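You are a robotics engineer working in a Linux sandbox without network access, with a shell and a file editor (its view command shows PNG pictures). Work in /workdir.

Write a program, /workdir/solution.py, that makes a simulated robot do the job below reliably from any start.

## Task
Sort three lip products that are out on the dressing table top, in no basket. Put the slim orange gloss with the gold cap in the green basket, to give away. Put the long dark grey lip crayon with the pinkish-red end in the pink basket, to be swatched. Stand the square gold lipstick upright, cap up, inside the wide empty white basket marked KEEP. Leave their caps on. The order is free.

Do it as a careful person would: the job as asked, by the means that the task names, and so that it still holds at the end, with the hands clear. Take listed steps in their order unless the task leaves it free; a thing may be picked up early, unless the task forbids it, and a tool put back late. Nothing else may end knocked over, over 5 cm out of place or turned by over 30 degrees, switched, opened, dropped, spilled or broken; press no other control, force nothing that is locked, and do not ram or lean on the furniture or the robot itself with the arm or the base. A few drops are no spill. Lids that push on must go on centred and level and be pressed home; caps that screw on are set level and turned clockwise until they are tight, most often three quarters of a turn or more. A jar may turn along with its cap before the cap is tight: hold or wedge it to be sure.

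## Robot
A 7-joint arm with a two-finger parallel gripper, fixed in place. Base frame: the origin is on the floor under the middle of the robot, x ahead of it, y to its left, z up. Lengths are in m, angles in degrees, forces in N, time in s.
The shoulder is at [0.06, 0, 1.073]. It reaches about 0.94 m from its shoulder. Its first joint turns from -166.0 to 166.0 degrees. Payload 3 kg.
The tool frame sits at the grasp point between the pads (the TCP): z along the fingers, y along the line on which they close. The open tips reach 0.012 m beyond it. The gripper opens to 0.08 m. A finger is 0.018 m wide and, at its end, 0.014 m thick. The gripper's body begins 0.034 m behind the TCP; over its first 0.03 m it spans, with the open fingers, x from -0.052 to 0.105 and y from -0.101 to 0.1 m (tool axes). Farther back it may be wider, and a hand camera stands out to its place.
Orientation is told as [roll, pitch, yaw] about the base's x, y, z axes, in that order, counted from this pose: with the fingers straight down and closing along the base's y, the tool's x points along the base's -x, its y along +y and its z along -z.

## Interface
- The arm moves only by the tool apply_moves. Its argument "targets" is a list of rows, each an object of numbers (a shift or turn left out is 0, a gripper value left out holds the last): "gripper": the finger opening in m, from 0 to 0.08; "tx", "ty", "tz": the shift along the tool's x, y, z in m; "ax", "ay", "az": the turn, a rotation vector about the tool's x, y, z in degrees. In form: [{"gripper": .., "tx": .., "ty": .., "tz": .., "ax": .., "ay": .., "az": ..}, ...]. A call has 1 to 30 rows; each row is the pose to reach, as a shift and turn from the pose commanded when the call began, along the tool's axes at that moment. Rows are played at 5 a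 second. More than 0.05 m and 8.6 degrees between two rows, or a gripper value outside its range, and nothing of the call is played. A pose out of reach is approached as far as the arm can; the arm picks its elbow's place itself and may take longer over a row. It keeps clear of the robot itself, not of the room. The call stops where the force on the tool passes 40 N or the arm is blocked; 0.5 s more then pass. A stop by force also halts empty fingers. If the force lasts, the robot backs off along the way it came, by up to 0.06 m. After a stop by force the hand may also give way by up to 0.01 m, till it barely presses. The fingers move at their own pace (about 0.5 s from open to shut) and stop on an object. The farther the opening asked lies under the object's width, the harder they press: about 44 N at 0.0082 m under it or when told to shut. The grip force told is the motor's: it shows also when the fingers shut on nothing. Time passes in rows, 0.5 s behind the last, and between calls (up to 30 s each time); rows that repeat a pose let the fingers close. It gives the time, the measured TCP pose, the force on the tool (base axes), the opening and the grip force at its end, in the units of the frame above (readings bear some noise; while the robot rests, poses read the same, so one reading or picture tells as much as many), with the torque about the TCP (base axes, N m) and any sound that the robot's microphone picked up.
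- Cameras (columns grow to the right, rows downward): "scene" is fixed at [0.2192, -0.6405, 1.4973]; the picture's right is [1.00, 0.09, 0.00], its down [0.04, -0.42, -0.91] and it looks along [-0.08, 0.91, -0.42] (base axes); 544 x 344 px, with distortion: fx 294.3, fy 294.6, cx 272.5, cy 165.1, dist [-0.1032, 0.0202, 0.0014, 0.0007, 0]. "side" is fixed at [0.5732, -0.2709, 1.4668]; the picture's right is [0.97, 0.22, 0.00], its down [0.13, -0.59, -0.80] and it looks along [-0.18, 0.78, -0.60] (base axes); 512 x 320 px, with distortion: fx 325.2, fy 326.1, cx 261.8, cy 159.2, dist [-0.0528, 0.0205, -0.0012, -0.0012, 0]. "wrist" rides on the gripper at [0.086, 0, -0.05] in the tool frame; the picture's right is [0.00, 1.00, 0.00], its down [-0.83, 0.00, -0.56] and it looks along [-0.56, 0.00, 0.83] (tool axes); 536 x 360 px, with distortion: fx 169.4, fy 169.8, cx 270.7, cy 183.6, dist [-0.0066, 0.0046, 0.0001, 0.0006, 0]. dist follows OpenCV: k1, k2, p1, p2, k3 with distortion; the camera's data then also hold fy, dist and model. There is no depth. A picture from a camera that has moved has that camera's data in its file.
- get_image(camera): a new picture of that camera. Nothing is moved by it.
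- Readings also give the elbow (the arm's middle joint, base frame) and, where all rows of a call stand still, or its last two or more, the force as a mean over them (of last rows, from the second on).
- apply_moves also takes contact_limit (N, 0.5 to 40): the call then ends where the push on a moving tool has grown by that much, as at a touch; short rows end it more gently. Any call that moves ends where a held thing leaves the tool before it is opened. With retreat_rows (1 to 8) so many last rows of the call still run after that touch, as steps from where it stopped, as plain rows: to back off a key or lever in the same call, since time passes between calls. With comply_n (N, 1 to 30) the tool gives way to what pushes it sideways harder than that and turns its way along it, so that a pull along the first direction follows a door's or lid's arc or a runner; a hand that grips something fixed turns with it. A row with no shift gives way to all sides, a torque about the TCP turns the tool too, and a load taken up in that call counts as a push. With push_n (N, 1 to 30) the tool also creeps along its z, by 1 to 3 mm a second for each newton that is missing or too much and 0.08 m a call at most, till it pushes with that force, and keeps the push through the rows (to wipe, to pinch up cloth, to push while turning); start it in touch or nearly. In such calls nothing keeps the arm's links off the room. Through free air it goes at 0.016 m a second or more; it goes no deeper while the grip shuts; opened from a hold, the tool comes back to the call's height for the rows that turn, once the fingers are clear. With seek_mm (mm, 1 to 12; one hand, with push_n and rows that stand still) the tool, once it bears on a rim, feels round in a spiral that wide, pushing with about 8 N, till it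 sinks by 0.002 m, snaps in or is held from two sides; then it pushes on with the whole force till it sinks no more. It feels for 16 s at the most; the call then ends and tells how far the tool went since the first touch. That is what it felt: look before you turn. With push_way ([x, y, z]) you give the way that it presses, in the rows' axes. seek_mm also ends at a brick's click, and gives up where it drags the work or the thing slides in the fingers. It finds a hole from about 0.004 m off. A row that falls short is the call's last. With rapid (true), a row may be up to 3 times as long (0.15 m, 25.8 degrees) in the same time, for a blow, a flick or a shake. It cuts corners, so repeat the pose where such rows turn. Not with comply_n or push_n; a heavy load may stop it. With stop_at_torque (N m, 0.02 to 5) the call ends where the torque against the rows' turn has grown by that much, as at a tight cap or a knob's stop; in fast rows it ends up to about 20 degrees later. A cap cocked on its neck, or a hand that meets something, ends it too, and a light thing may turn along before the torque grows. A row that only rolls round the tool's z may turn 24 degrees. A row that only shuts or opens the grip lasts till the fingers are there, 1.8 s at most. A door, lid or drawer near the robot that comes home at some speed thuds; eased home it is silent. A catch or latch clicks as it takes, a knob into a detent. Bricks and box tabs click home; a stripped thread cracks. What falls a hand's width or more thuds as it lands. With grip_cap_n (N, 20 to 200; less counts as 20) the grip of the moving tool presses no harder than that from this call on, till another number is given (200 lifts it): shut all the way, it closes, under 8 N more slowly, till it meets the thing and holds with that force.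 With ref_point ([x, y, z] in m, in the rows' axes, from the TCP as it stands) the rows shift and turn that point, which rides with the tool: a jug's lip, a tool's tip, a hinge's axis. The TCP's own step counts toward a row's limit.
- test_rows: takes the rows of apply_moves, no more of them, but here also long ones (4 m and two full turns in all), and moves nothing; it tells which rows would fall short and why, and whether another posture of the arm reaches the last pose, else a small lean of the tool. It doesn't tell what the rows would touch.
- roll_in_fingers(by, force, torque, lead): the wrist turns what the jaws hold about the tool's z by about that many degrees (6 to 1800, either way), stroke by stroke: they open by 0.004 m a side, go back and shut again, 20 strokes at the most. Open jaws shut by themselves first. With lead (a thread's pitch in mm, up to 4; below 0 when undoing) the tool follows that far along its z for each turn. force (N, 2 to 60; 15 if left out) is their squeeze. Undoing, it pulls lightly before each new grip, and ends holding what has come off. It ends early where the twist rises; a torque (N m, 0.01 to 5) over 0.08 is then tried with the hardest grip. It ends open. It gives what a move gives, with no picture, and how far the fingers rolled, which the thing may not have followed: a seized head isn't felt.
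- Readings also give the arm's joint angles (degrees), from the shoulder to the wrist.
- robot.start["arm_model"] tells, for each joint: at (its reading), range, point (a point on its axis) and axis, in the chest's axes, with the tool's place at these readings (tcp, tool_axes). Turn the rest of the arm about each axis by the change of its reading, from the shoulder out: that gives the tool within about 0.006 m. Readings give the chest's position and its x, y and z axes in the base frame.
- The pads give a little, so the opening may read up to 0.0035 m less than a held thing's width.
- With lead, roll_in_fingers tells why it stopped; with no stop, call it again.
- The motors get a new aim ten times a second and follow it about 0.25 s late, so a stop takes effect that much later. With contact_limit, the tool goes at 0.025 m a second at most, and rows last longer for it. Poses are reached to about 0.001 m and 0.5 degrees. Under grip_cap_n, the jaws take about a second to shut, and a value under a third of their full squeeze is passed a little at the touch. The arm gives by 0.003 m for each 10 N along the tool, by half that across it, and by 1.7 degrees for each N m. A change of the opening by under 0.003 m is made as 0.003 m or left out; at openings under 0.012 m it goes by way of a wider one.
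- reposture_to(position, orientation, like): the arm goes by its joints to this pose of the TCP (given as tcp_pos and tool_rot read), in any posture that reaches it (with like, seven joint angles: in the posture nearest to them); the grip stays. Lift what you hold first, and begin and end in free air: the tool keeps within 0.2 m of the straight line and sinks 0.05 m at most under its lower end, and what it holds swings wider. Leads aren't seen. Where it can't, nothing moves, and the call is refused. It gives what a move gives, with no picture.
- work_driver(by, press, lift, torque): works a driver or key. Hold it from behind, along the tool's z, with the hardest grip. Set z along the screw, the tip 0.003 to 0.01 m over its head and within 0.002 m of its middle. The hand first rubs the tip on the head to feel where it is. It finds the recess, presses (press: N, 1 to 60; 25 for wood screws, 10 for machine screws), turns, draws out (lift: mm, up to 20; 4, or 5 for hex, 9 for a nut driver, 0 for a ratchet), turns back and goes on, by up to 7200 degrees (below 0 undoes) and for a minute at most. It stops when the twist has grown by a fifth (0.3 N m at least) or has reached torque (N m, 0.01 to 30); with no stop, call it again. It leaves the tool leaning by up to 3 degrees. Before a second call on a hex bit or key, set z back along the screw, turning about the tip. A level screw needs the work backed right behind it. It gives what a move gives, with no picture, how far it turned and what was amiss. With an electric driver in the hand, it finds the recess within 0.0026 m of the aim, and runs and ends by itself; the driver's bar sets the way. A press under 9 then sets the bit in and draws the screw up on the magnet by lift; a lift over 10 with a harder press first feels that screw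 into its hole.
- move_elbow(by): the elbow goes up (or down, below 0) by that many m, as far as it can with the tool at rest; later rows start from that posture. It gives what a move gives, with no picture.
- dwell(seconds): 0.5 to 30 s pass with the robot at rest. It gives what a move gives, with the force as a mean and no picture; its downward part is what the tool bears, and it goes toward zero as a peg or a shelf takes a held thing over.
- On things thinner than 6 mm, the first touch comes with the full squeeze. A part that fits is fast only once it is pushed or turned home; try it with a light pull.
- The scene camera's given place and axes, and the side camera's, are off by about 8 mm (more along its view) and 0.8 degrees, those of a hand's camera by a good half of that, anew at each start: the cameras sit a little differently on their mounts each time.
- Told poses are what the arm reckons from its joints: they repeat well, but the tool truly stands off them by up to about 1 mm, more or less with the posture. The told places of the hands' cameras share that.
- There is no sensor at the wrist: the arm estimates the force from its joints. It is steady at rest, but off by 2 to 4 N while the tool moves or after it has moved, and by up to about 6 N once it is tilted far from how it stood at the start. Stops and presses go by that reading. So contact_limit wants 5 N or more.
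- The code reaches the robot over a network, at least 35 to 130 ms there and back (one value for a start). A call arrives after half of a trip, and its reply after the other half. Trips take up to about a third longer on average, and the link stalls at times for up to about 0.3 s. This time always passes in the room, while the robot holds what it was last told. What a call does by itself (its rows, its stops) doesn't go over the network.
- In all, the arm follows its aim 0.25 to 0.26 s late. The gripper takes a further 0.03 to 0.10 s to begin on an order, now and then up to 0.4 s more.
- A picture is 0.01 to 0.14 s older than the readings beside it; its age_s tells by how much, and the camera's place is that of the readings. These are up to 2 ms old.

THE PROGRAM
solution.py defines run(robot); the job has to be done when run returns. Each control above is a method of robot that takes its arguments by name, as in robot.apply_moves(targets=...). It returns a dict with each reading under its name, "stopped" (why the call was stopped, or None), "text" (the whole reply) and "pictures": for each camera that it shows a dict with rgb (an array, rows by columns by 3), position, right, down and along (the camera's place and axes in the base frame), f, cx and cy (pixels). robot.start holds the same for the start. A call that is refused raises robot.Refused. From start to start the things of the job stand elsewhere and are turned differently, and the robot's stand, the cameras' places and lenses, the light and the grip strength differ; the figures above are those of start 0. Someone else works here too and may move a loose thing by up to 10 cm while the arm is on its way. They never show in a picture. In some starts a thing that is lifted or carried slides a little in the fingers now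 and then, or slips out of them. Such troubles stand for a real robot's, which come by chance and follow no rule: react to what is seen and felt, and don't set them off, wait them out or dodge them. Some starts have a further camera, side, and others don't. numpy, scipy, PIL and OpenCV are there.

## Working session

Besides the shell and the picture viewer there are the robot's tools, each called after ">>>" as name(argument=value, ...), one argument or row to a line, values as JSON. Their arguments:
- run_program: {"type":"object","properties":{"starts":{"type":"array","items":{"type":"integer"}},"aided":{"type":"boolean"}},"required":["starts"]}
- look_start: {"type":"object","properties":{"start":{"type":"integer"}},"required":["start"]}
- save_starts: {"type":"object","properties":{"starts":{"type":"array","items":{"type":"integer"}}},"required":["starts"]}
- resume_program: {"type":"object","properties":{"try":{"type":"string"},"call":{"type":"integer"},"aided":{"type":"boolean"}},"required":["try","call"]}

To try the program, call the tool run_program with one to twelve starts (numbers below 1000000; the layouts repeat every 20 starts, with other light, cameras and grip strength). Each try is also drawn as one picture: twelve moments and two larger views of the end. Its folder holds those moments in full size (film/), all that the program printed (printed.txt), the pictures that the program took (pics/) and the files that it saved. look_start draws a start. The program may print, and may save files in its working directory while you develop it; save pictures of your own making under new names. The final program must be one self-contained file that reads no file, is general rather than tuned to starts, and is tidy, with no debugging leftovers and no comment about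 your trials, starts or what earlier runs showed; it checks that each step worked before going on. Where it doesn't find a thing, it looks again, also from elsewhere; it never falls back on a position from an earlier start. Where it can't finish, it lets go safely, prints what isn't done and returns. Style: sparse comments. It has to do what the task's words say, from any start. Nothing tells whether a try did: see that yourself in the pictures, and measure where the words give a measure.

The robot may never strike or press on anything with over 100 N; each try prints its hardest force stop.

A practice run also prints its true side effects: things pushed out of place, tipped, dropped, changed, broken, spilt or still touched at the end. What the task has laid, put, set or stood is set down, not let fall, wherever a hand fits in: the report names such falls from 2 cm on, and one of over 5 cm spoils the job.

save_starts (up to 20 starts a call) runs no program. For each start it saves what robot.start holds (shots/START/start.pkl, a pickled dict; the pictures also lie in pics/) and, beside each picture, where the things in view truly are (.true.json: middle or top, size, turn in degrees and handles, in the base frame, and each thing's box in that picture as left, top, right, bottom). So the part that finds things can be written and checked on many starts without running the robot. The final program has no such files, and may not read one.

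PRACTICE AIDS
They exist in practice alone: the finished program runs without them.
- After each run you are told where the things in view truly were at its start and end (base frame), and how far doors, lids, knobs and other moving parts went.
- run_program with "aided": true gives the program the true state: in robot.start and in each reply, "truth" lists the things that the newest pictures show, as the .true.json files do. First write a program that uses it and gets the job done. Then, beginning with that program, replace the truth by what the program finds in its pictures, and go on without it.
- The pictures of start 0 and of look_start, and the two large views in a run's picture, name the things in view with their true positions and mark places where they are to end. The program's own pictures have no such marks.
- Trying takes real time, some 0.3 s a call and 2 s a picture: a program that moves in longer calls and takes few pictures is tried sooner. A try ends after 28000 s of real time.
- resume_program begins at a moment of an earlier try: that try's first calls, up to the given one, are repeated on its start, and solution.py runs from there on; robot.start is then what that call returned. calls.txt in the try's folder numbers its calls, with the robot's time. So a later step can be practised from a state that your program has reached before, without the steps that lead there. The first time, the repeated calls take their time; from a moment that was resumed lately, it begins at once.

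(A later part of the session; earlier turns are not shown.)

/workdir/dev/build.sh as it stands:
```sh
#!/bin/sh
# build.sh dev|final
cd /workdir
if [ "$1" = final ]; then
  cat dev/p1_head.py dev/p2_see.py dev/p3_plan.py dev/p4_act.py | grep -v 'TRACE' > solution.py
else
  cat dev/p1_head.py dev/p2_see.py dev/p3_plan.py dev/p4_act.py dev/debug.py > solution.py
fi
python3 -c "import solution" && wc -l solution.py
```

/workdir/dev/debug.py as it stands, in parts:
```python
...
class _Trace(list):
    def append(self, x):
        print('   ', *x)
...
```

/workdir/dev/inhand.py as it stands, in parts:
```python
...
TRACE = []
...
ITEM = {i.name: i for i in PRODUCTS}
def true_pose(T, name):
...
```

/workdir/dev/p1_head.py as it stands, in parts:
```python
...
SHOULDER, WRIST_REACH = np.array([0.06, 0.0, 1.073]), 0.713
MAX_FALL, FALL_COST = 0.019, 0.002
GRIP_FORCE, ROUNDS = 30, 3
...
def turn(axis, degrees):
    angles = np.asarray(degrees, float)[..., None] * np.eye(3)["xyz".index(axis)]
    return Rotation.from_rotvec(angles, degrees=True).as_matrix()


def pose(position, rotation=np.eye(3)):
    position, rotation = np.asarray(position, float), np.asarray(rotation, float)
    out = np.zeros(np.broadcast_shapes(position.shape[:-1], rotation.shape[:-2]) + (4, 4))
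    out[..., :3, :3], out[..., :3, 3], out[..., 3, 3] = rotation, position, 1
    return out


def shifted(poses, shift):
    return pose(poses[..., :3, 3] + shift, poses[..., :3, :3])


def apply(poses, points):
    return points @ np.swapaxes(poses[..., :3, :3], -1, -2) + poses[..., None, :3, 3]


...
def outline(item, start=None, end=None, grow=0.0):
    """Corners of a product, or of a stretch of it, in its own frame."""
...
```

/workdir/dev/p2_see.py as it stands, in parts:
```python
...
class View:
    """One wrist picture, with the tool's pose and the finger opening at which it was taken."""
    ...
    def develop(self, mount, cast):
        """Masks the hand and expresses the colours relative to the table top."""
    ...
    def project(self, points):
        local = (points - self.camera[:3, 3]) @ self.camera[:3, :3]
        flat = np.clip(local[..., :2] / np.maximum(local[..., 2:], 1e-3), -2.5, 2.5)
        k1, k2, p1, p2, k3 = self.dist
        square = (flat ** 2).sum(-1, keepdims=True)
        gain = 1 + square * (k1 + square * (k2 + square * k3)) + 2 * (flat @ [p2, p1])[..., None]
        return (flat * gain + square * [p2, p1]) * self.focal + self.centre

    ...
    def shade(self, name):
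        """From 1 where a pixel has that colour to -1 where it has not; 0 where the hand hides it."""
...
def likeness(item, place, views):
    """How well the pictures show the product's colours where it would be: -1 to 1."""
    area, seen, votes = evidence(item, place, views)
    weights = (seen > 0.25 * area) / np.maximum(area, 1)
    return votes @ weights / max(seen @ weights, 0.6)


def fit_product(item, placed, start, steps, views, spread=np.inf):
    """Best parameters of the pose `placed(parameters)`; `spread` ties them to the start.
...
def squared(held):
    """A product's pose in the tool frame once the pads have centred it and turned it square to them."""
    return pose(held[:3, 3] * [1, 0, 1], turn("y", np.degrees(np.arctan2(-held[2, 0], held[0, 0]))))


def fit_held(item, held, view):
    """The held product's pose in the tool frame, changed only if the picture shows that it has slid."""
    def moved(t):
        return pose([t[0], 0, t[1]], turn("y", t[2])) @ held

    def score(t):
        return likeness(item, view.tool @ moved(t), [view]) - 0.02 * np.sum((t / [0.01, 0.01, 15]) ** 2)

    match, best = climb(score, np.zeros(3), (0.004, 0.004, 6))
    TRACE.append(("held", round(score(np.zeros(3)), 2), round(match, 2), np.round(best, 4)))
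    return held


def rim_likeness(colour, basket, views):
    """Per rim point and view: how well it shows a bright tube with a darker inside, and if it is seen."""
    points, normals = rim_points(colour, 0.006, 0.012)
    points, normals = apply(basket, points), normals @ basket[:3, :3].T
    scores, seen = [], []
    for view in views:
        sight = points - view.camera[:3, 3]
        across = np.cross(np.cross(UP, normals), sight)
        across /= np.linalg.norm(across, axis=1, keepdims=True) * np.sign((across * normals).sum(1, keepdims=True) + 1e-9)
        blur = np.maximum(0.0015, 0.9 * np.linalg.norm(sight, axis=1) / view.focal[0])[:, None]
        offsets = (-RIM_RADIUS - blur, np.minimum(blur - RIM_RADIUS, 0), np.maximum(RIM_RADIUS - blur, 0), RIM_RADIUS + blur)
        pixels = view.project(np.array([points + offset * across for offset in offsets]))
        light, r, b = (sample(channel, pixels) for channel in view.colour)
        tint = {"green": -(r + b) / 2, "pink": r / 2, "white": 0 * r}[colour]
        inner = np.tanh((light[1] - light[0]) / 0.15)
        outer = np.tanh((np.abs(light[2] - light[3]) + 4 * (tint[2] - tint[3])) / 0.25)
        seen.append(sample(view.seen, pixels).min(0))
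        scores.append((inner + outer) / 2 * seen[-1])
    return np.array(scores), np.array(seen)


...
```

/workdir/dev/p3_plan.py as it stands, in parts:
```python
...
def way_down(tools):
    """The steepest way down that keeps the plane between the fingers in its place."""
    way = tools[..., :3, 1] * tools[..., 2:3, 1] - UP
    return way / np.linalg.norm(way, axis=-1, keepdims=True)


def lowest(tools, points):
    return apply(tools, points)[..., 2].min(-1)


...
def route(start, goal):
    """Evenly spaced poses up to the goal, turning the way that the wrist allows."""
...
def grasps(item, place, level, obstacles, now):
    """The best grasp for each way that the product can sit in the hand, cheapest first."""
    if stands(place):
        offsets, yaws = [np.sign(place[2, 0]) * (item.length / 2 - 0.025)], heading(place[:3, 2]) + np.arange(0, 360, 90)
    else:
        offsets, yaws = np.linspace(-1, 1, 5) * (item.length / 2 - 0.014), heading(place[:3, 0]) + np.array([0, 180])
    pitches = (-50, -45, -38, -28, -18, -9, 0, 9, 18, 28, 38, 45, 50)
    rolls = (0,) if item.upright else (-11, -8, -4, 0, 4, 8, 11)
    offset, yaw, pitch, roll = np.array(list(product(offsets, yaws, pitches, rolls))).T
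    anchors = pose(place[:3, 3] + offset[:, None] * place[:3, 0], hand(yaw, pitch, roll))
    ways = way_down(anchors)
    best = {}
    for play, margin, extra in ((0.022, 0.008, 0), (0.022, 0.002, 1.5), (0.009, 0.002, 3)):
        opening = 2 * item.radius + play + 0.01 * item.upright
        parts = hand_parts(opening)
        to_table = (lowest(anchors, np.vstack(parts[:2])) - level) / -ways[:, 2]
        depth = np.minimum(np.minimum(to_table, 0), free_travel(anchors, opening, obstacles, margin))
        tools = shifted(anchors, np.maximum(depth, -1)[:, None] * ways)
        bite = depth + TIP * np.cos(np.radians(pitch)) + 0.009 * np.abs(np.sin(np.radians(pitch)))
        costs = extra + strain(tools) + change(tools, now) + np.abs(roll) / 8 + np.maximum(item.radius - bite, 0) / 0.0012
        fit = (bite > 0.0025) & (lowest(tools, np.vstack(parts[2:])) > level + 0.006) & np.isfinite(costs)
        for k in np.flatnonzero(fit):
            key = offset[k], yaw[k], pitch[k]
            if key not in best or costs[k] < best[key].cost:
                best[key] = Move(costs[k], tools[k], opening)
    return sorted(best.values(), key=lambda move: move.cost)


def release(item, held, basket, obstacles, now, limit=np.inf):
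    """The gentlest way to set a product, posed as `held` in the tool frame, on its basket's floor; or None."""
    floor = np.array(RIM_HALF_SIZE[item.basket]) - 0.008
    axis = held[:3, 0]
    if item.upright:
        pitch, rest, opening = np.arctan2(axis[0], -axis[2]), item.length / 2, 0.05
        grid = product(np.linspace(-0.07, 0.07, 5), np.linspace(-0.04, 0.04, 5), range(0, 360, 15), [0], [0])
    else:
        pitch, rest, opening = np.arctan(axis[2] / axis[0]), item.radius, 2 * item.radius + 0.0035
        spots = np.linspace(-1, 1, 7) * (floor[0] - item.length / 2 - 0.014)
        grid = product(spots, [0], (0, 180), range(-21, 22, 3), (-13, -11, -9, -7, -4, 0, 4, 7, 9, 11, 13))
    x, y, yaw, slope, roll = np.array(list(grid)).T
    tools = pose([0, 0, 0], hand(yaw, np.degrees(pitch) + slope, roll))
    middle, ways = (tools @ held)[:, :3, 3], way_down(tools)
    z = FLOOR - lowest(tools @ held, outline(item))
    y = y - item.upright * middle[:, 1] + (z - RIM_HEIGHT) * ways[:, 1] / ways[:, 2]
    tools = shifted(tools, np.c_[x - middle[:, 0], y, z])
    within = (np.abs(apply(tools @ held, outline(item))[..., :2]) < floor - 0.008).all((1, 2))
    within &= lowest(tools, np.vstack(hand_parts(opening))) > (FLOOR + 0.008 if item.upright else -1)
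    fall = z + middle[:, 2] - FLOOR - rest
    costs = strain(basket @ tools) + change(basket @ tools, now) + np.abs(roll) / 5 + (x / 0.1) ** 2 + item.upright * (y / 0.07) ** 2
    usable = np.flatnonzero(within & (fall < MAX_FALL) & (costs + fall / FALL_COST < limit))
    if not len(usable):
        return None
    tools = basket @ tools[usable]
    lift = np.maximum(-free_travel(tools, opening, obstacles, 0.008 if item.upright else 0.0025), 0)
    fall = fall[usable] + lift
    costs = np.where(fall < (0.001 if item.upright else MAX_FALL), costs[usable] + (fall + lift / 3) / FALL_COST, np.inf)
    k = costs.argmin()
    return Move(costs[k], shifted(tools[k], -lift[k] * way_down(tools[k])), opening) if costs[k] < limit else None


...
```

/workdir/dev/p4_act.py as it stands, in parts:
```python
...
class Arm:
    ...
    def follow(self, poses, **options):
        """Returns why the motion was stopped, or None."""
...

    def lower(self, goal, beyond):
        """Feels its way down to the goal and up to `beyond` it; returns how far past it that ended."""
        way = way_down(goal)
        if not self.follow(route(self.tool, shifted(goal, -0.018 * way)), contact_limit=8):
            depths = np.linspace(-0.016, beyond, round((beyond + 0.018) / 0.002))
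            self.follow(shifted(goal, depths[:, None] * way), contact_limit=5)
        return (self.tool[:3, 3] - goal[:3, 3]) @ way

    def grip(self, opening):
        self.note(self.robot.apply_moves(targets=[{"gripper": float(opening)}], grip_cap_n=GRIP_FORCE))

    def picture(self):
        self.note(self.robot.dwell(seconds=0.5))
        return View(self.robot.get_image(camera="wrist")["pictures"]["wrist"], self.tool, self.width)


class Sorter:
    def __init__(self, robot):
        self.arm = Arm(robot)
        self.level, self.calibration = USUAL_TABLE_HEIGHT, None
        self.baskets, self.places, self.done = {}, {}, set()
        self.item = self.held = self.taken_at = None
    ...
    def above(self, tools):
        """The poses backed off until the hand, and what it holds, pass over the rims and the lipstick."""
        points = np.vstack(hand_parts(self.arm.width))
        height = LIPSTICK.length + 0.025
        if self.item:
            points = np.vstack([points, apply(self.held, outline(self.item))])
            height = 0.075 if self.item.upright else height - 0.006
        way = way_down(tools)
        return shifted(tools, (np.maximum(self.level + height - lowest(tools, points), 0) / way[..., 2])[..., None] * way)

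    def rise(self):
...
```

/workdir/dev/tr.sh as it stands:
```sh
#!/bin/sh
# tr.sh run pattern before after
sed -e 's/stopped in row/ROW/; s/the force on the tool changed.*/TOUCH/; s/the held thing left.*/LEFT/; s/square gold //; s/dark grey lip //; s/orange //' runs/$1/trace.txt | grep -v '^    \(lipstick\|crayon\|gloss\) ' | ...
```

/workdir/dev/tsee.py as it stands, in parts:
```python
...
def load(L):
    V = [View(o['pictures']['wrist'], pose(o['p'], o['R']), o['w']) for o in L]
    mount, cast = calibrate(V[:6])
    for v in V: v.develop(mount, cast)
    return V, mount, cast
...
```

```bash
cd /workdir
python3 - <<'EOF'
s = open('dev/p2_see.py').read()
old = s[s.index('def fit_held('):s.index('def rim_likeness')]
new = '''def fit_held(item, held, view):
    """The held product's pose in the tool frame, changed only if the picture shows that it has slid."""
    def placed(t):
        return view.tool @ pose([t[0], 0, t[1]], turn("y", t[2])) @ held

    def fit(angle):
        return fit_product(item, placed, np.array([0.0, 0.0, angle]), (0.003, 0.003, 5), [view], np.array([0.04, 0.04, 150]))

    value, best = fit(0)
    TRACE.append(("held", round(likeness(item, placed(np.zeros(3)), [view]), 2), round(likeness(item, placed(best), [view]), 2), np.round(best, 4)))
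    return held


'''
s = s.replace(old, new)
open('dev/p2_see.py','w').write(s)
s = open('dev/p3_plan.py').read()
s = s.replace("item.radius, 2 * item.radius + 0.0035", "item.radius, 0.018").replace("0.008 if item.upright else 0.0025", "0.008 if item.upright else 0.0015")
s = s.replace("        fit = (bite > 0.0025)", "        costs += 0 if item.upright else np.abs(offset) / LEVER_COST\n        fit = (bite > 0.0025)")
s = s.replace("range(-21, 22, 3)", "(-21, -18, -15, -12, -9, -6, -3, 0, 3, 6, 9, 12, 15, 18, 21)")
open('dev/p3_plan.py','w').write(s)
s = open('dev/p1_head.py').read()
s = s.replace("MAX_FALL, FALL_COST = 0.019, 0.002", "MAX_FALL, FALL_COST, LEVER_COST = 0.0195, 0.002, 0.004")
open('dev/p1_head.py','w').write(s)
s = open('dev/p4_act.py').read()
old = s[s.index('    def lower(self'):s.index('    def grip(self')]
new = '''    def lower(self, goal, beyond):
        """Feels its way down to the goal and up to `beyond` it; returns how far past it that ended.

        The force reading is rough, so a touch counts only when it comes twice at the same depth.
        """
        way = way_down(goal)
        depths = np.r_[np.arange(-0.016, -0.005, 0.002), np.arange(beyond, -0.005, -0.0008)[::-1]]
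        touch = -np.inf
        for _ in range(8):
            depth = (self.tool[:3, 3] - goal[:3, 3]) @ way
            if depth < -0.022:
                stopped = self.follow(route(self.tool, shifted(goal, -0.018 * way)), contact_limit=8)
            else:
                stopped = self.follow(shifted(goal, depths[depths > depth][:, None] * way), contact_limit=5)
            before, depth = depth, (self.tool[:3, 3] - goal[:3, 3]) @ way
            if (stopped and depth < touch + 0.0015) or (not stopped and before >= -0.022):
                break
            touch = depth if stopped else touch
        return depth

'''
s = s.replace(old, new)
s = s.replace('''        way = way_down(tools)
        return shifted(tools, (np.maximum(self.level + height - lowest(tools, points), 0) / way[..., 2])[..., None] * way)
''', '''        way = way_down(tools)
        return shifted(tools, (np.maximum(self.level + height - lowest(tools, points), 0) / way[..., 2])[..., None] * way)
''')
open('dev/p4_act.py','w').write(s)
EOF
python3 dev/tplan.py 0 3 7 10 14 15 18; cat > dev/theld.py <<'EOF'
import sys, time; sys.path.insert(0,'dev')
from inhand import *
for f in sorted(glob.glob('runs/%s/log.pkl' % sys.argv[1])):
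    D = pickle.load(open(f, 'rb'))
    for k, o in enumerate(D['log']):
        if o['item']:
            c, ax = true_pose(o['T'], o['item']); R = o['tool'][:3, :3]
            c = R.T @ (c - o['tool'][:3, 3]); ax = R.T @ ax; h = o['held']; it = ITEM[o['item']]
            true = squared(pose(c, np.c_[ax, ax, ax]))
            def d(p):
                m = p @ np.linalg.inv(h); return np.array([m[0, 3]*1e3, m[2, 3]*1e3, np.degrees(np.arctan2(-m[2, 0], m[0, 0]))])
            v = View(o['picture'], o['tool'], o['width']).develop(*D['calibration'])
            new = fit_held(it, h, v); t = TRACE[-1]
            print(f.split('/')[1][-2:], k, o['item'].split()[-1][:2], 'x%4.0f' % (h[0, 3]*1e3), 'true', d(true), 'fit', t[3] * [1e3, 1e3, 1], 'out', d(new), t[1], t[2])
EOF
python3 dev/theld.py '010_*'
```

```text
 0 lipstick G 0.8 tw  78 p  -9 r   0 z0.8110 o0.052 s 0.018 | R 1.0 tw  22 p  -9 r   0 z0.8130 fall 0.0000 slope  90 at [ 0.035 -0.02 ] 0.2s
 0 crayon   G 10.4 tw -20 p -28 r  -4 z0.7683 o0.036 s-0.024 | R 8.5 tw  27 p -16 r   0 z0.7876 fall 0.0126 slope -12 at [-0.042  0.   ] 1.2s
 0 gloss    G 1.2 tw -29 p -18 r   0 z0.7647 o0.037 s-0.000 | R 9.8 tw  -8 p   0 r   0 z0.7836 fall 0.0173 slope -18 at [0. 0.] 3.4s
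 3 lipstick G 0.8 tw  78 p  -9 r   0 z0.8110 o0.052 s 0.018 | R 1.0 tw  20 p  -9 r   0 z0.8130 fall 0.0000 slope  90 at [ 0.   -0.02] 0.1s
 3 crayon   G 1.2 tw -19 p  18 r   0 z0.7647 o0.036 s 0.000 | R 10.4 tw  95 p   3 r   0 z0.7841 fall 0.0177 slope  15 at [-0.  0.] 1.5s
 3 gloss    G 3.4 tw 151 p  28 r   0 z0.7653 o0.037 s-0.000 | R 10.3 tw 103 p   7 r   0 z0.7847 fall 0.0180 slope -21 at [0. 0.] 2.0s
 7 lipstick G 0.7 tw  82 p   0 r   0 z0.8112 o0.052 s 0.018 | R 0.6 tw  38 p   0 r   0 z0.8132 fall 0.0000 slope  90 at [-0. -0.] 0.1s
 7 crayon   G 1.1 tw -17 p -18 r   0 z0.7647 o0.036 s-0.000 | R 10.1 tw 115 p  -3 r   0 z0.7841 fall 0.0177 slope -15 at [-0.  0.] 2.0s
 7 gloss    G 1.2 tw -28 p -18 r   0 z0.7647 o0.037 s-0.000 | R 9.9 tw -17 p   0 r   0 z0.7836 fall 0.0173 slope -18 at [0. 0.] 3.8s
10 lipstick G 1.0 tw  79 p -18 r   0 z0.8110 o0.052 s 0.018 | R 1.5 tw   7 p -18 r   0 z0.8130 fall 0.0000 slope  90 at [ 0.035 -0.04 ] 0.2s
10 crayon   G 10.7 tw -19 p -28 r  -4 z0.7687 o0.036 s-0.024 | R 15.5 tw -83 p -10 r  11 z0.7956 fall 0.0185 slope -18 at [-0.041  0.005] 1.0s
10 gloss    G 1.2 tw -28 p -18 r   0 z0.7647 o0.037 s 0.000 | R 9.7 tw  36 p   0 r   0 z0.7836 fall 0.0173 slope -18 at [ 0.018 -0.   ] 1.4s
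14 lipstick G 0.7 tw  77 p   0 r   0 z0.8112 o0.052 s 0.018 | R 0.7 tw  49 p   0 r   0 z0.8132 fall 0.0000 slope  90 at [-0.   -0.02] 0.1s
14 crayon   G 10.4 tw -22 p -28 r  -4 z0.7683 o0.036 s-0.024 | R 14.6 tw  94 p -10 r -11 z0.7951 fall 0.0184 slope -18 at [ 0.014 -0.005] 1.3s
14 gloss    G 1.3 tw -31 p  18 r   0 z0.7647 o0.037 s 0.000 | R 9.7 tw  30 p   0 r   0 z0.7836 fall 0.0173 slope  18 at [0. 0.] 2.3s
15 lipstick G 0.7 tw  82 p   0 r   0 z0.8112 o0.052 s 0.018 | R 0.6 tw  38 p   0 r   0 z0.8132 fall 0.0000 slope  90 at [-0. -0.] 0.1s
15 crayon   G 1.1 tw -17 p -18 r   0 z0.7647 o0.036 s 0.000 | R 9.8 tw  70 p  -3 r   0 z0.7841 fall 0.0177 slope -15 at [-0.  0.] 1.3s
15 gloss    G 7.5 tw -27 p  18 r   8 z0.7690 o0.037 s 0.000 | R 7.4 tw  50 p   3 r   0 z0.7840 fall 0.0133 slope  15 at [-0.018 -0.   ] 1.9s
18 lipstick G 0.8 tw  88 p  -9 r   0 z0.8110 o0.052 s 0.018 | R 0.8 tw  27 p  -9 r   0 z0.8130 fall 0.0000 slope  90 at [ 0.   -0.02] 0.2s
18 crayon   G 1.1 tw -11 p -18 r   0 z0.7647 o0.036 s-0.000 | R 10.1 tw -30 p  -3 r   0 z0.7841 fall 0.0177 slope -15 at [0. 0.] 2.4s
18 gloss    G 9.6 tw -22 p   9 r  11 z0.7685 o0.024 s-0.000 | R 8.8 tw  56 p  -9 r   0 z0.7855 fall 0.0153 slope  18 at [0.053 0.   ] 0.6s
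41 10 li x   5 true [ 7.  -1.6 -0.1] fit [1.6 1.3 6.8] out [ 0.  0. -0.] 0.94 0.93
41 14 cr x -46 true [ 2.2 -0.3  0.1] fit [0.5 0.5 0.5] out [0. 0. 0.] 0.85 0.9
41 18 gl x -31 true [ 1.4 -1.2  0.3] fit [ 1.1  1.4 13.9] out [0. 0. 0.] -0.03 0.68
42 7 li x   6 true [ 3.2 -0.2  0.1] fit [ 0.6 -0.5 -0.8] out [-0. -0. -0.] 0.98 0.99
42 11 cr x -45 true [ 1.1  1.2 -0.2] fit [ 0.4 -0.3  3.4] out [0. 0. 0.] 0.48 0.62
42 15 gl x  34 true [-1.3 -0.4 -1.2] fit [ -1.5   3.2 -12.6] out [ 0. -0. -0.] 0.52 0.72
43 7 li x   3 true [ 1.5 -1.3  0.1] fit [0.1 1.2 1.7] out [ 0.  0. -0.] 0.88 0.92
43 14 cr x -45 true [ 2.9 -0.5 -0.2] fit [0.5 1.3 1.8] out [-0.  0.  0.] 0.42 0.57
43 18 gl x  32 true [ 7.8  1.9 -6.9] fit [0.5 2.8 5.9] out [0. 0. 0.] 0.56 0.6
44 7 li x   3 true [ 3.4 -0.9 -0.2] fit [0.3 1.2 2.3] out [-0.  0.  0.] 0.87 0.93
44 11 cr x -46 true [ 3.6 -2.   0.1] fit [0.7 0.8 1.8] out [ 0.  0. -0.] 0.53 0.68
44 15 gl x -32 true [-2.4 -0.1  0.5] fit [-0.   0.4 10.9] out [0. 0. 0.] -0.47 -0.15
45 7 li x   3 true [1.3 0.2 0. ] fit [ 1.4  3.3 -2.9] out [ 0.  0. -0.] 0.84 0.98
45 11 cr x -45 true [ 2. -1.  0.] fit [1.3 0.7 3.2] out [ 0.  0. -0.] 0.5 0.71
45 15 gl x  34 true [-0.2  0.7  0.1] fit [-0.9  2.9 -0.2] out [0. 0. 0.] 0.75 0.84
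46 7 li x  -0 true [ 1.5  0.8 -0.2] fit [ 0.2  2.1 -1. ] out [ 0.  0. -0.] 0.84 0.94
46 11 cr x -45 true [ 1.6 -1.5  0.1] fit [0.2 0.3 0.9] out [-0.  0.  0.] 0.7 0.76
46 15 gl x  32 true [-0.3 -1.  -0.7] fit [  4.8   2.4 -12.8] out [0. 0. 0.] 0.71 0.91
47 7 li x  -0 true [ 2.6 -1.  -0.1] fit [0.4 0.7 1.3] out [ 0.  0. -0.] 0.89 0.92
47 11 cr x -46 true [ 3.5 -1.1  0.1] fit [1.  0.9 4.5] out [ 0.  0. -0.] 0.11 0.25
47 15 gl x  32 true [-0.9 -1.5 -0.8] fit [ 2.4  2.1 -9.6] out [ 0.  0. -0.] 0.73 0.88
47 21 gl x  31 true [-3.  -2.1 -0.3] fit [  0.4   2.3 -12.6] out [-0.  0. -0.] 0.65 0.91
48 7 li x   6 true [ 6.7 -4.7 -0.1] fit [ 0.5 -1.6  5.7] out [0. 0. 0.] 0.98 0.96
48 11 cr x -45 true [ 3.6 -1.6  0.7] fit [1.1 0.9 1.7] out [-0.  0.  0.] 0.43 0.62
48 15 gl x -31 true [-0.1  0.2 -0.2] fit [ 0.1  2.2 10.5] out [ 0.  0. -0.] -0.14 0.41
49 10 li x   3 true [2.5 1.3 0.2] fit [0.5 1.9 1. ] out [ 0.  0. -0.] 0.85 0.91
49 20 gl x -31 true [-1.8  0.5  0.3] fit [-0.2  0.8 16.1] out [ 0. -0. -0.] -0.48 -0.13
49 24 cr x -45 true [ 2.2 14.6 90.5] fit [ 5.2  4.2 26.5] out [-0.  0.  0.] -0.34 0.9
49 25 cr x -45 true [ 1.8 13.9 90.3] fit [ 5.2  4.2 26.6] out [-0.  0.  0.] -0.37 0.92
49 26 cr x -45 true [ 1.6 14.1 90. ] fit [6.5 5.9 3.2] out [-0.  0.  0.] 0.02 0.32
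49 27 cr x -45 true [ 0.8 14.6 90.5] fit [ 5.7  5.5 13.2] out [-0.  0.  0.] -0.23 0.51
49 28 cr x -45 true [ 1.  14.4 90.2] fit [ 5.3  5.4 13.1] out [-0.  0.  0.] -0.11 0.43
49 29 cr x -45 true [ 1.4 14.6 90.5] fit [ 5.4  4.4 27.2] out [-0.  0.  0.] -0.37 0.94
49 30 cr x -45 true [ 0.2 14.7 92.8] fit [ 5.2  4.3 26.5] out [-0.  0.  0.] -0.35 0.9
50 10 li x   6 true [ 1.1 -1.2  0.1] fit [ 0.6  0.9 -1.9] out [0. 0. 0.] 0.95 0.99
50 14 cr x  42 true [ 1.9 -0.6 -0.4] fit [-0.5  1.7 -0.1] out [ 0.  0. -0.] 0.83 0.89
50 21 gl x -32 true [-0.2 -0.4 -0.1] fit [-1.8  0.3 15.6] out [ 0.  0. -0.] -0.78 -0.73
54 7 li x   0 true [ 1.9 -2.6  0.1] fit [-0.3 -1.7  1.7] out [-0.  0.  0.] 0.98 0.95
54 11 cr x  42 true [ 0.6 -1.  -0.4] fit [0.  0.6 3.8] out [ 0. -0. -0.] 0.84 0.81
54 15 gl x  31 true [-1.8 -1.2 -0.7] fit [ 0.9  1.3 -9.2] out [0. 0. 0.] 0.72 0.86
58 7 li x   3 true [ 2.6 -1.   0.4] fit [-0.1  0.8  1.3] out [0. 0. 0.] 0.92 0.94
58 11 cr x -45 true [ 2.9 -1.4  0.1] fit [0.9 0.3 0.8] out [0. 0. 0.] 0.78 0.85
58 18 gl x -32 true [-1.4 -6.  16.1] fit [-0.2  1.1 15.9] out [0. 0. 0.] -0.34 0.35
```

```bash
cd /workdir; cat > dev/crops3.py <<'EOF'
import sys; sys.path.insert(0,'dev')
from inhand import *
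tiles=[]
for a in sys.argv[2:]:
    s, k = a.split(':')
    D = pickle.load(open(f'runs/{sys.argv[1]}_start{s}/log.pkl','rb')); o = D['log'][int(k)]
    v = View(o['picture'], o['tool'], o['width']).develop(*D['calibration']); it = ITEM[o['item']]
    a = o['picture']['rgb'].copy()
    b = np.dstack([((v.shade(n)+1)*127).astype('u1') for n in (it.colours[0], it.colours[1], it.colours[1])])
    for st in (outline(it, end=it.split), outline(it, start=it.split)):
        h = cv2.convexHull(v.project(apply(o['tool'] @ o['held'], st)).astype('i4')); cv2.polylines(b,[h],True,(0,255,0),1)
    tiles.append(np.hstack([a[:, 210:330], b[:, 210:330]]))
n = (len(tiles)+1)//2
im = np.vstack([np.hstack(tiles[:n]), np.hstack(tiles[n:])]) if len(tiles) > 6 else np.hstack(tiles)
cv2.imwrite('pics/crops.png', im[...,::-1])
EOF
python3 dev/crops3.py 010 50:21 49:20 43:18 46:15 47:11 54:11 49:24 48:7 41:14 58:18
```

```text
(no output)
```

View /workdir/pics/crops.png

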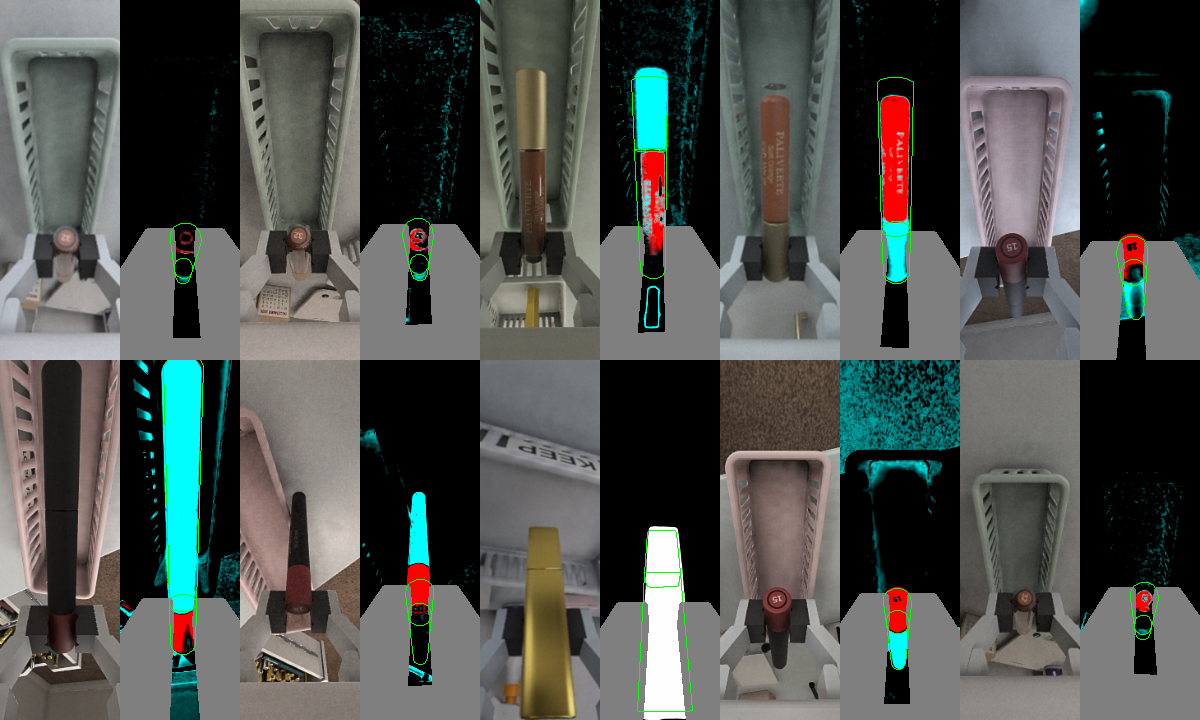

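```bash
cd /workdir; dev/build.sh dev
```

```text
970 solution.py
```

>>> run_program(
  starts=[41,43,47,49,50,58],
  aided=true,
)

```text
start 41: the program ran to its end; ended at 279 s after 133 calls; force stops 0; side effects: none; picture: runs/012_start41/film.png
truly, at the start (base frame, m): lip gloss middle [0.294, 0.689, 0.757], turned -47.0 degrees; give away basket top [0.635, 0.413, 0.752], turned -141.0 degrees; lip crayon middle [0.381, 0.636, 0.757], turned -45.0 degrees; to swatch basket top [0.167, 0.774, 0.752], turned -147.0 degrees; square lipstick middle [0.424, 0.538, 0.765], turned -45.0 degrees; keep basket top [0.564, 0.706, 0.752], turned -45.0 degrees; square lipstick cap middle [0.424, 0.538, 0.809], turned -45.0 degrees; to swatch basket middle [0.167, 0.774, 0.778], turned -147.0 degrees; lip gloss wand cap middle [0.309, 0.703, 0.757], turned -47.0 degrees; lip crayon cap middle [0.408, 0.663, 0.757], turned -45.0 degrees
truly, at the end (base frame, m): lip gloss middle [0.623, 0.404, 0.76], turned -50.0 degrees; give away basket top [0.635, 0.413, 0.752], turned -141.0 degrees; lip crayon middle [0.148, 0.758, 0.76], turned 125.0 degrees; to swatch basket top [0.167, 0.772, 0.752], turned -146.0 degrees; square lipstick middle [0.535, 0.678, 0.768], turned -119.0 degrees; keep basket top [0.564, 0.706, 0.752], turned -45.0 degrees; give away basket middle [0.635, 0.413, 0.778], turned -141.0 degrees; lip gloss wand cap middle [0.638, 0.417, 0.76], turned -50.0 degrees; square lipstick cap middle [0.535, 0.678, 0.811], turned -119.0 degrees
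truly, parts that move: lipstick carton flap turns from 0 (shut) to 170 (open) degrees: -0 at the start, -0 to -0 on the way, -0 at the end; lipstick carton flap turns from 0 (shut) to 170 (open) degrees: -0 at the start, -0 to -0 on the way, -0 at the end; parcel scale tare button slides from 0 (shut) to 2 (open) mm: -0 at the start, -0 to -0 on the way, -0 at the end; cooler door turns from 0 (shut) to 115 (open) degrees: 0 at the start, 0 to 0 on the way, 0 at the end; right unit top drawer slides from 0 (shut) to 400 (open) mm: 0 at the start, 0 to 0 on the way, 0 at the end; lipstick carton flap turns from 0 (shut) to 170 (open) degrees: -0 at the start, -0 to -0 on the way, -0 at the end; right unit second drawer slides from 0 (shut) to 400 (open) mm: 0 at the start, 0 to 0 on the way, 0 at the end
The orange gloss: stopped in row 1: the held thing left the tool; the commanded pose is now the measured one.
The orange gloss: stopped in row 4: the held thing left the tool; the commanded pose is now the measured one.  cpu 54

start 43: the program ran to its end; ended at 194 s after 95 calls; force stops 0; side effects: none; picture: runs/012_start43/film.png
truly, at the start (base frame, m): lip gloss middle [0.259, 0.653, 0.757], turned -47.0 degrees; give away basket top [0.74, 0.371, 0.752], turned -49.0 degrees; lip crayon middle [0.346, 0.6, 0.757], turned -45.0 degrees; to swatch basket top [0.092, 0.774, 0.752], turned 2.0 degrees; square lipstick middle [0.389, 0.502, 0.765], turned -45.0 degrees; keep basket top [0.529, 0.67, 0.752], turned -45.0 degrees; square lipstick cap middle [0.389, 0.502, 0.809], turned -45.0 degrees; lip crayon cap middle [0.373, 0.628, 0.757], turned -45.0 degrees
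truly, at the end (base frame, m): lip gloss middle [0.723, 0.39, 0.76], turned 40.0 degrees; give away basket top [0.74, 0.371, 0.752], turned -49.0 degrees; lip crayon middle [0.077, 0.772, 0.76], turned 92.0 degrees; to swatch basket top [0.092, 0.773, 0.752], turned 2.0 degrees; square lipstick middle [0.514, 0.657, 0.768], turned -105.0 degrees; keep basket top [0.529, 0.67, 0.752], turned -45.0 degrees; square lipstick cap middle [0.514, 0.657, 0.811], turned -105.0 degrees; lip gloss wand cap middle [0.71, 0.405, 0.76], turned 40.0 degrees; give away basket middle [0.74, 0.371, 0.778], turned -49.0 degrees; keep basket middle [0.529, 0.67, 0.778], turned -45.0 degrees
truly, parts that move: cooler door turns from 0 (shut) to 115 (open) degrees: 0 at the start, 0 to 0 on the way, 0 at the end; right unit top drawer slides from 0 (shut) to 400 (open) mm: 0 at the start, 0 to 0 on the way, 0 at the end; parcel scale tare button slides from 0 (shut) to 2 (open) mm: -0 at the start, -0 to -0 on the way, -0 at the end; lipstick carton flap turns from 0 (shut) to 170 (open) degrees: -0 at the start, -0 to -0 on the way, -0 at the end; lipstick carton flap turns from 0 (shut) to 170 (open) degrees: -0 at the start, -0 to -0 on the way, -0 at the end; lipstick twist barrel turns from 0 (shut) to 360 (open) degrees: -0 at the start, -0 to -0 on the way, -0 at the end; lipstick carton flap turns from 0 (shut) to 170 (open) degrees: -0 at the start, -0 to -0 on the way, -0 at the end; lipstick twist barrel turns from 0 (shut) to 360 (open) degrees: -0 at the start, -0 to -0 on the way, -0 at the end
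no setbacks  cpu 41

start 47: the program ran to its end; ended at 364 s after 215 calls; force stops 0; side effects: keep basket was pushed out of place; picture: runs/012_start47/film.png
truly, at the start (base frame, m): lip gloss middle [0.259, 0.583, 0.757], turned -47.0 degrees; lip crayon middle [0.345, 0.53, 0.757], turned -45.0 degrees; to swatch basket top [0.059, 0.727, 0.752], turned 25.0 degrees; square lipstick middle [0.389, 0.431, 0.765], turned -45.0 degrees; keep basket top [0.529, 0.6, 0.752], turned -45.0 degrees; to swatch basket middle [0.059, 0.727, 0.778], turned 25.0 degrees; lip gloss wand cap middle [0.274, 0.596, 0.757], turned -47.0 degrees; square lipstick cap middle [0.389, 0.431, 0.809], turned -45.0 degrees; lip crayon cap middle [0.373, 0.557, 0.757], turned -45.0 degrees
truly, at the end (base frame, m): lip gloss middle [0.615, 0.263, 0.76], turned -81.0 degrees; give away basket top [0.625, 0.265, 0.752], turned 8.0 degrees; lip crayon middle [0.332, 0.542, 0.757], turned 135.0 degrees; to swatch basket top [0.059, 0.727, 0.752], turned 25.0 degrees; square lipstick middle [0.395, 0.438, 0.768], turned -44.0 degrees; keep basket top [0.472, 0.535, 0.752], turned -97.0 degrees; square lipstick cap middle [0.395, 0.438, 0.811], turned -44.0 degrees; keep basket middle [0.472, 0.535, 0.778], turned -97.0 degrees; give away basket middle [0.625, 0.265, 0.778], turned 8.0 degrees; lip crayon cap middle [0.359, 0.57, 0.757], turned 135.0 degrees; lip gloss wand cap middle [0.635, 0.266, 0.76], turned -81.0 degrees
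truly, parts that move: lipstick carton flap turns from 0 (shut) to 170 (open) degrees: -0 at the start, -0 to -0 on the way, -0 at the end; lipstick carton flap turns from 0 (shut) to 170 (open) degrees: -0 at the start, -0 to -0 on the way, -0 at the end; parcel scale tare button slides from 0 (shut) to 2 (open) mm: -0 at the start, -0 to -0 on the way, -0 at the end; cooler door turns from 0 (shut) to 115 (open) degrees: 0 at the start, 0 to 0 on the way, 0 at the end; right unit top drawer slides from 0 (shut) to 400 (open) mm: 0 at the start, 0 to 0 on the way, 0 at the end; make-up remover spray trigger turns from 0 (shut) to 20 (open) degrees: -0 at the start, -0 to -0 on the way, -0 at the end; lipstick carton flap turns from 0 (shut) to 170 (open) degrees: -0 at the start, -0 to -0 on the way, -0 at the end; right unit second drawer slides from 0 (shut) to 400 (open) mm: 0 at the start, 0 to 0 on the way, 0 at the end
The square gold lipstick: the hand met something on its way down.
The square gold lipstick: its place stays uncertain.
The dark grey lip crayon: the hand met something on its way down.
The dark grey lip crayon: the hand met something on its way down.
The square gold lipstick: the hand met something on its way down.
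The square gold lipstick: the hand met something on its way down.
The dark grey lip crayon: the hand met something on its way down.
The dark grey lip crayon: the hand met something on its way down.
The square gold lipstick: the hand met something on its way down.
The square gold lipstick: its place stays uncertain.
The dark grey lip crayon: the hand met something on its way down.
The dark grey lip crayon: the hand met something on its way down.
Not done: the square gold lipstick is not known to be in the white basket (its place stays uncertain).
Not done: the dark grey lip crayon is not known to be in the pink basket (the hand met something on its way down).  cpu 74

start 49: the program ran to its end; ended at 245 s after 118 calls; force stops 0; side effects: keep basket was pushed out of place; picture: runs/012_start49/film.png
truly, at the start (base frame, m): lip gloss middle [0.365, 0.618, 0.757], turned -47.0 degrees; give away basket top [0.747, 0.22, 0.752], turned 65.0 degrees; lip crayon middle [0.451, 0.565, 0.757], turned -45.0 degrees; to swatch basket top [0.149, 0.767, 0.752], turned -1.0 degrees; square lipstick middle [0.495, 0.467, 0.765], turned -45.0 degrees; keep basket top [0.674, 0.523, 0.752], turned 113.0 degrees; square lipstick cap middle [0.495, 0.467, 0.809], turned -45.0 degrees; lip gloss wand cap middle [0.38, 0.632, 0.757], turned -47.0 degrees; lip crayon cap middle [0.479, 0.593, 0.757], turned -45.0 degrees
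truly, at the end (base frame, m): lip gloss middle [0.741, 0.21, 0.76], turned -23.0 degrees; give away basket top [0.747, 0.22, 0.752], turned 65.0 degrees; lip crayon middle [0.152, 0.767, 0.76], turned 89.0 degrees; to swatch basket top [0.149, 0.767, 0.752], turned -1.0 degrees; square lipstick middle [0.723, 0.525, 0.768], turned -136.0 degrees; keep basket top [0.754, 0.553, 0.752], turned 135.0 degrees; square lipstick cap middle [0.723, 0.525, 0.811], turned -136.0 degrees
truly, parts that move: lipstick carton flap turns from 0 (shut) to 170 (open) degrees: -0 at the start, -0 to -0 on the way, -0 at the end; lipstick carton flap turns from 0 (shut) to 170 (open) degrees: -0 at the start, -0 to -0 on the way, -0 at the end; parcel scale tare button slides from 0 (shut) to 2 (open) mm: -0 at the start, -0 to -0 on the way, -0 at the end; cooler door turns from 0 (shut) to 115 (open) degrees: 0 at the start, 0 to 0 on the way, 0 at the end; lipstick carton flap turns from 0 (shut) to 170 (open) degrees: -0 at the start, -0 to -0 on the way, -0 at the end; lipstick twist barrel turns from 0 (shut) to 360 (open) degrees: -0 at the start, -0 to -0 on the way, -0 at the end; lipstick twist barrel turns from 0 (shut) to 360 (open) degrees: -0 at the start, -0 to -0 on the way, -0 at the end; lipstick twist barrel turns from 0 (shut) to 360 (open) degrees: -0 at the start, -0 to -0 on the way, -0 at the end
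The square gold lipstick: there is no way to set it down in its basket.  cpu 46

start 50: the program ran to its end; ended at 260 s after 129 calls; force stops 0; side effects: none; picture: runs/012_start50/film.png
truly, at the start (base frame, m): lip gloss middle [0.295, 0.689, 0.757], turned -47.0 degrees; give away basket top [0.721, 0.403, 0.752], turned -113.0 degrees; lip crayon middle [0.381, 0.636, 0.757], turned -45.0 degrees; to swatch basket top [0.071, 0.841, 0.752], turned 10.0 degrees; square lipstick middle [0.424, 0.537, 0.765], turned -45.0 degrees; keep basket top [0.564, 0.706, 0.752], turned -45.0 degrees; square lipstick cap middle [0.424, 0.537, 0.809], turned -45.0 degrees; give away basket middle [0.721, 0.403, 0.778], turned -113.0 degrees
truly, at the end (base frame, m): lip gloss middle [0.706, 0.373, 0.76], turned -21.0 degrees; give away basket top [0.721, 0.403, 0.752], turned -113.0 degrees; lip crayon middle [0.023, 0.837, 0.76], turned -76.0 degrees; to swatch basket top [0.071, 0.84, 0.752], turned 11.0 degrees; square lipstick middle [0.533, 0.676, 0.768], turned -121.0 degrees; keep basket top [0.565, 0.706, 0.752], turned -45.0 degrees; give away basket middle [0.721, 0.403, 0.778], turned -113.0 degrees; square lipstick cap middle [0.533, 0.676, 0.811], turned -121.0 degrees; lip gloss wand cap middle [0.713, 0.392, 0.76], turned -21.0 degrees
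truly, parts that move: cooler door turns from 0 (shut) to 115 (open) degrees: 0 at the start, 0 to 0 on the way, 0 at the end; right unit top drawer slides from 0 (shut) to 400 (open) mm: 0 at the start, 0 to 0 on the way, 0 at the end; parcel scale tare button slides from 0 (shut) to 2 (open) mm: -0 at the start, -0 to -0 on the way, -0 at the end; lipstick carton flap turns from 0 (shut) to 170 (open) degrees: -0 at the start, -0 to -0 on the way, -0 at the end; lipstick carton flap turns from 0 (shut) to 170 (open) degrees: -0 at the start, -0 to -0 on the way, -0 at the end; lipstick carton flap turns from 0 (shut) to 170 (open) degrees: -0 at the start, -0 to -0 on the way, -0 at the end; right unit second drawer slides from 0 (shut) to 400 (open) mm: 0 at the start, 0 to 0 on the way, 0 at the end; lipstick twist barrel turns from 0 (shut) to 360 (open) degrees: -0 at the start, -0 to -0 on the way, -0 at the end
The dark grey lip crayon: there is no way to set it down in its basket.
The dark grey lip crayon: there is no way to set it down in its basket.  cpu 47

start 58: the program ran to its end; ended at 220 s after 113 calls; force stops 0; side effects: none; picture: runs/012_start58/film.png
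truly, at the start (base frame, m): lip gloss middle [0.33, 0.583, 0.757], turned -47.0 degrees; give away basket top [0.802, 0.333, 0.752], turned -103.0 degrees; lip crayon middle [0.416, 0.53, 0.757], turned -45.0 degrees; to swatch basket top [0.237, 0.607, 0.752], turned -136.0 degrees; square lipstick middle [0.459, 0.432, 0.765], turned -45.0 degrees; keep basket top [0.599, 0.6, 0.752], turned -45.0 degrees; to swatch basket middle [0.237, 0.607, 0.778], turned -136.0 degrees; square lipstick cap middle [0.459, 0.432, 0.809], turned -45.0 degrees; lip gloss wand cap middle [0.345, 0.596, 0.757], turned -47.0 degrees; lip crayon cap middle [0.444, 0.557, 0.757], turned -45.0 degrees
truly, at the end (base frame, m): lip gloss middle [0.787, 0.272, 0.76], turned -13.0 degrees; give away basket top [0.802, 0.333, 0.752], turned -103.0 degrees; lip crayon middle [0.234, 0.603, 0.76], turned -46.0 degrees; to swatch basket top [0.238, 0.607, 0.752], turned -136.0 degrees; square lipstick middle [0.585, 0.585, 0.768], turned -89.0 degrees; keep basket top [0.6, 0.6, 0.752], turned -45.0 degrees; square lipstick cap middle [0.585, 0.585, 0.811], turned -89.0 degrees; to swatch basket middle [0.238, 0.607, 0.778], turned -136.0 degrees; keep basket middle [0.6, 0.6, 0.778], turned -45.0 degrees; lip crayon cap middle [0.263, 0.63, 0.76], turned -46.0 degrees
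truly, parts that move: lipstick carton flap turns from 0 (shut) to 170 (open) degrees: -0 at the start, -0 to -0 on the way, -0 at the end; lipstick carton flap turns from 0 (shut) to 170 (open) degrees: -0 at the start, -0 to -0 on the way, -0 at the end; parcel scale tare button slides from 0 (shut) to 2 (open) mm: -0 at the start, -0 to -0 on the way, -0 at the end; cooler door turns from 0 (shut) to 115 (open) degrees: 0 at the start, 0 to 0 on the way, 0 at the end; right unit top drawer slides from 0 (shut) to 400 (open) mm: 0 at the start, 0 to 0 on the way, 0 at the end; lipstick carton flap turns from 0 (shut) to 170 (open) degrees: -0 at the start, -0 to -0 on the way, -0 at the end; right unit second drawer slides from 0 (shut) to 400 (open) mm: 0 at the start, 0 to 0 on the way, 0 at the end
The orange gloss: stopped in row 4: the held thing left the tool; the commanded pose is now the measured one.  cpu 46
```

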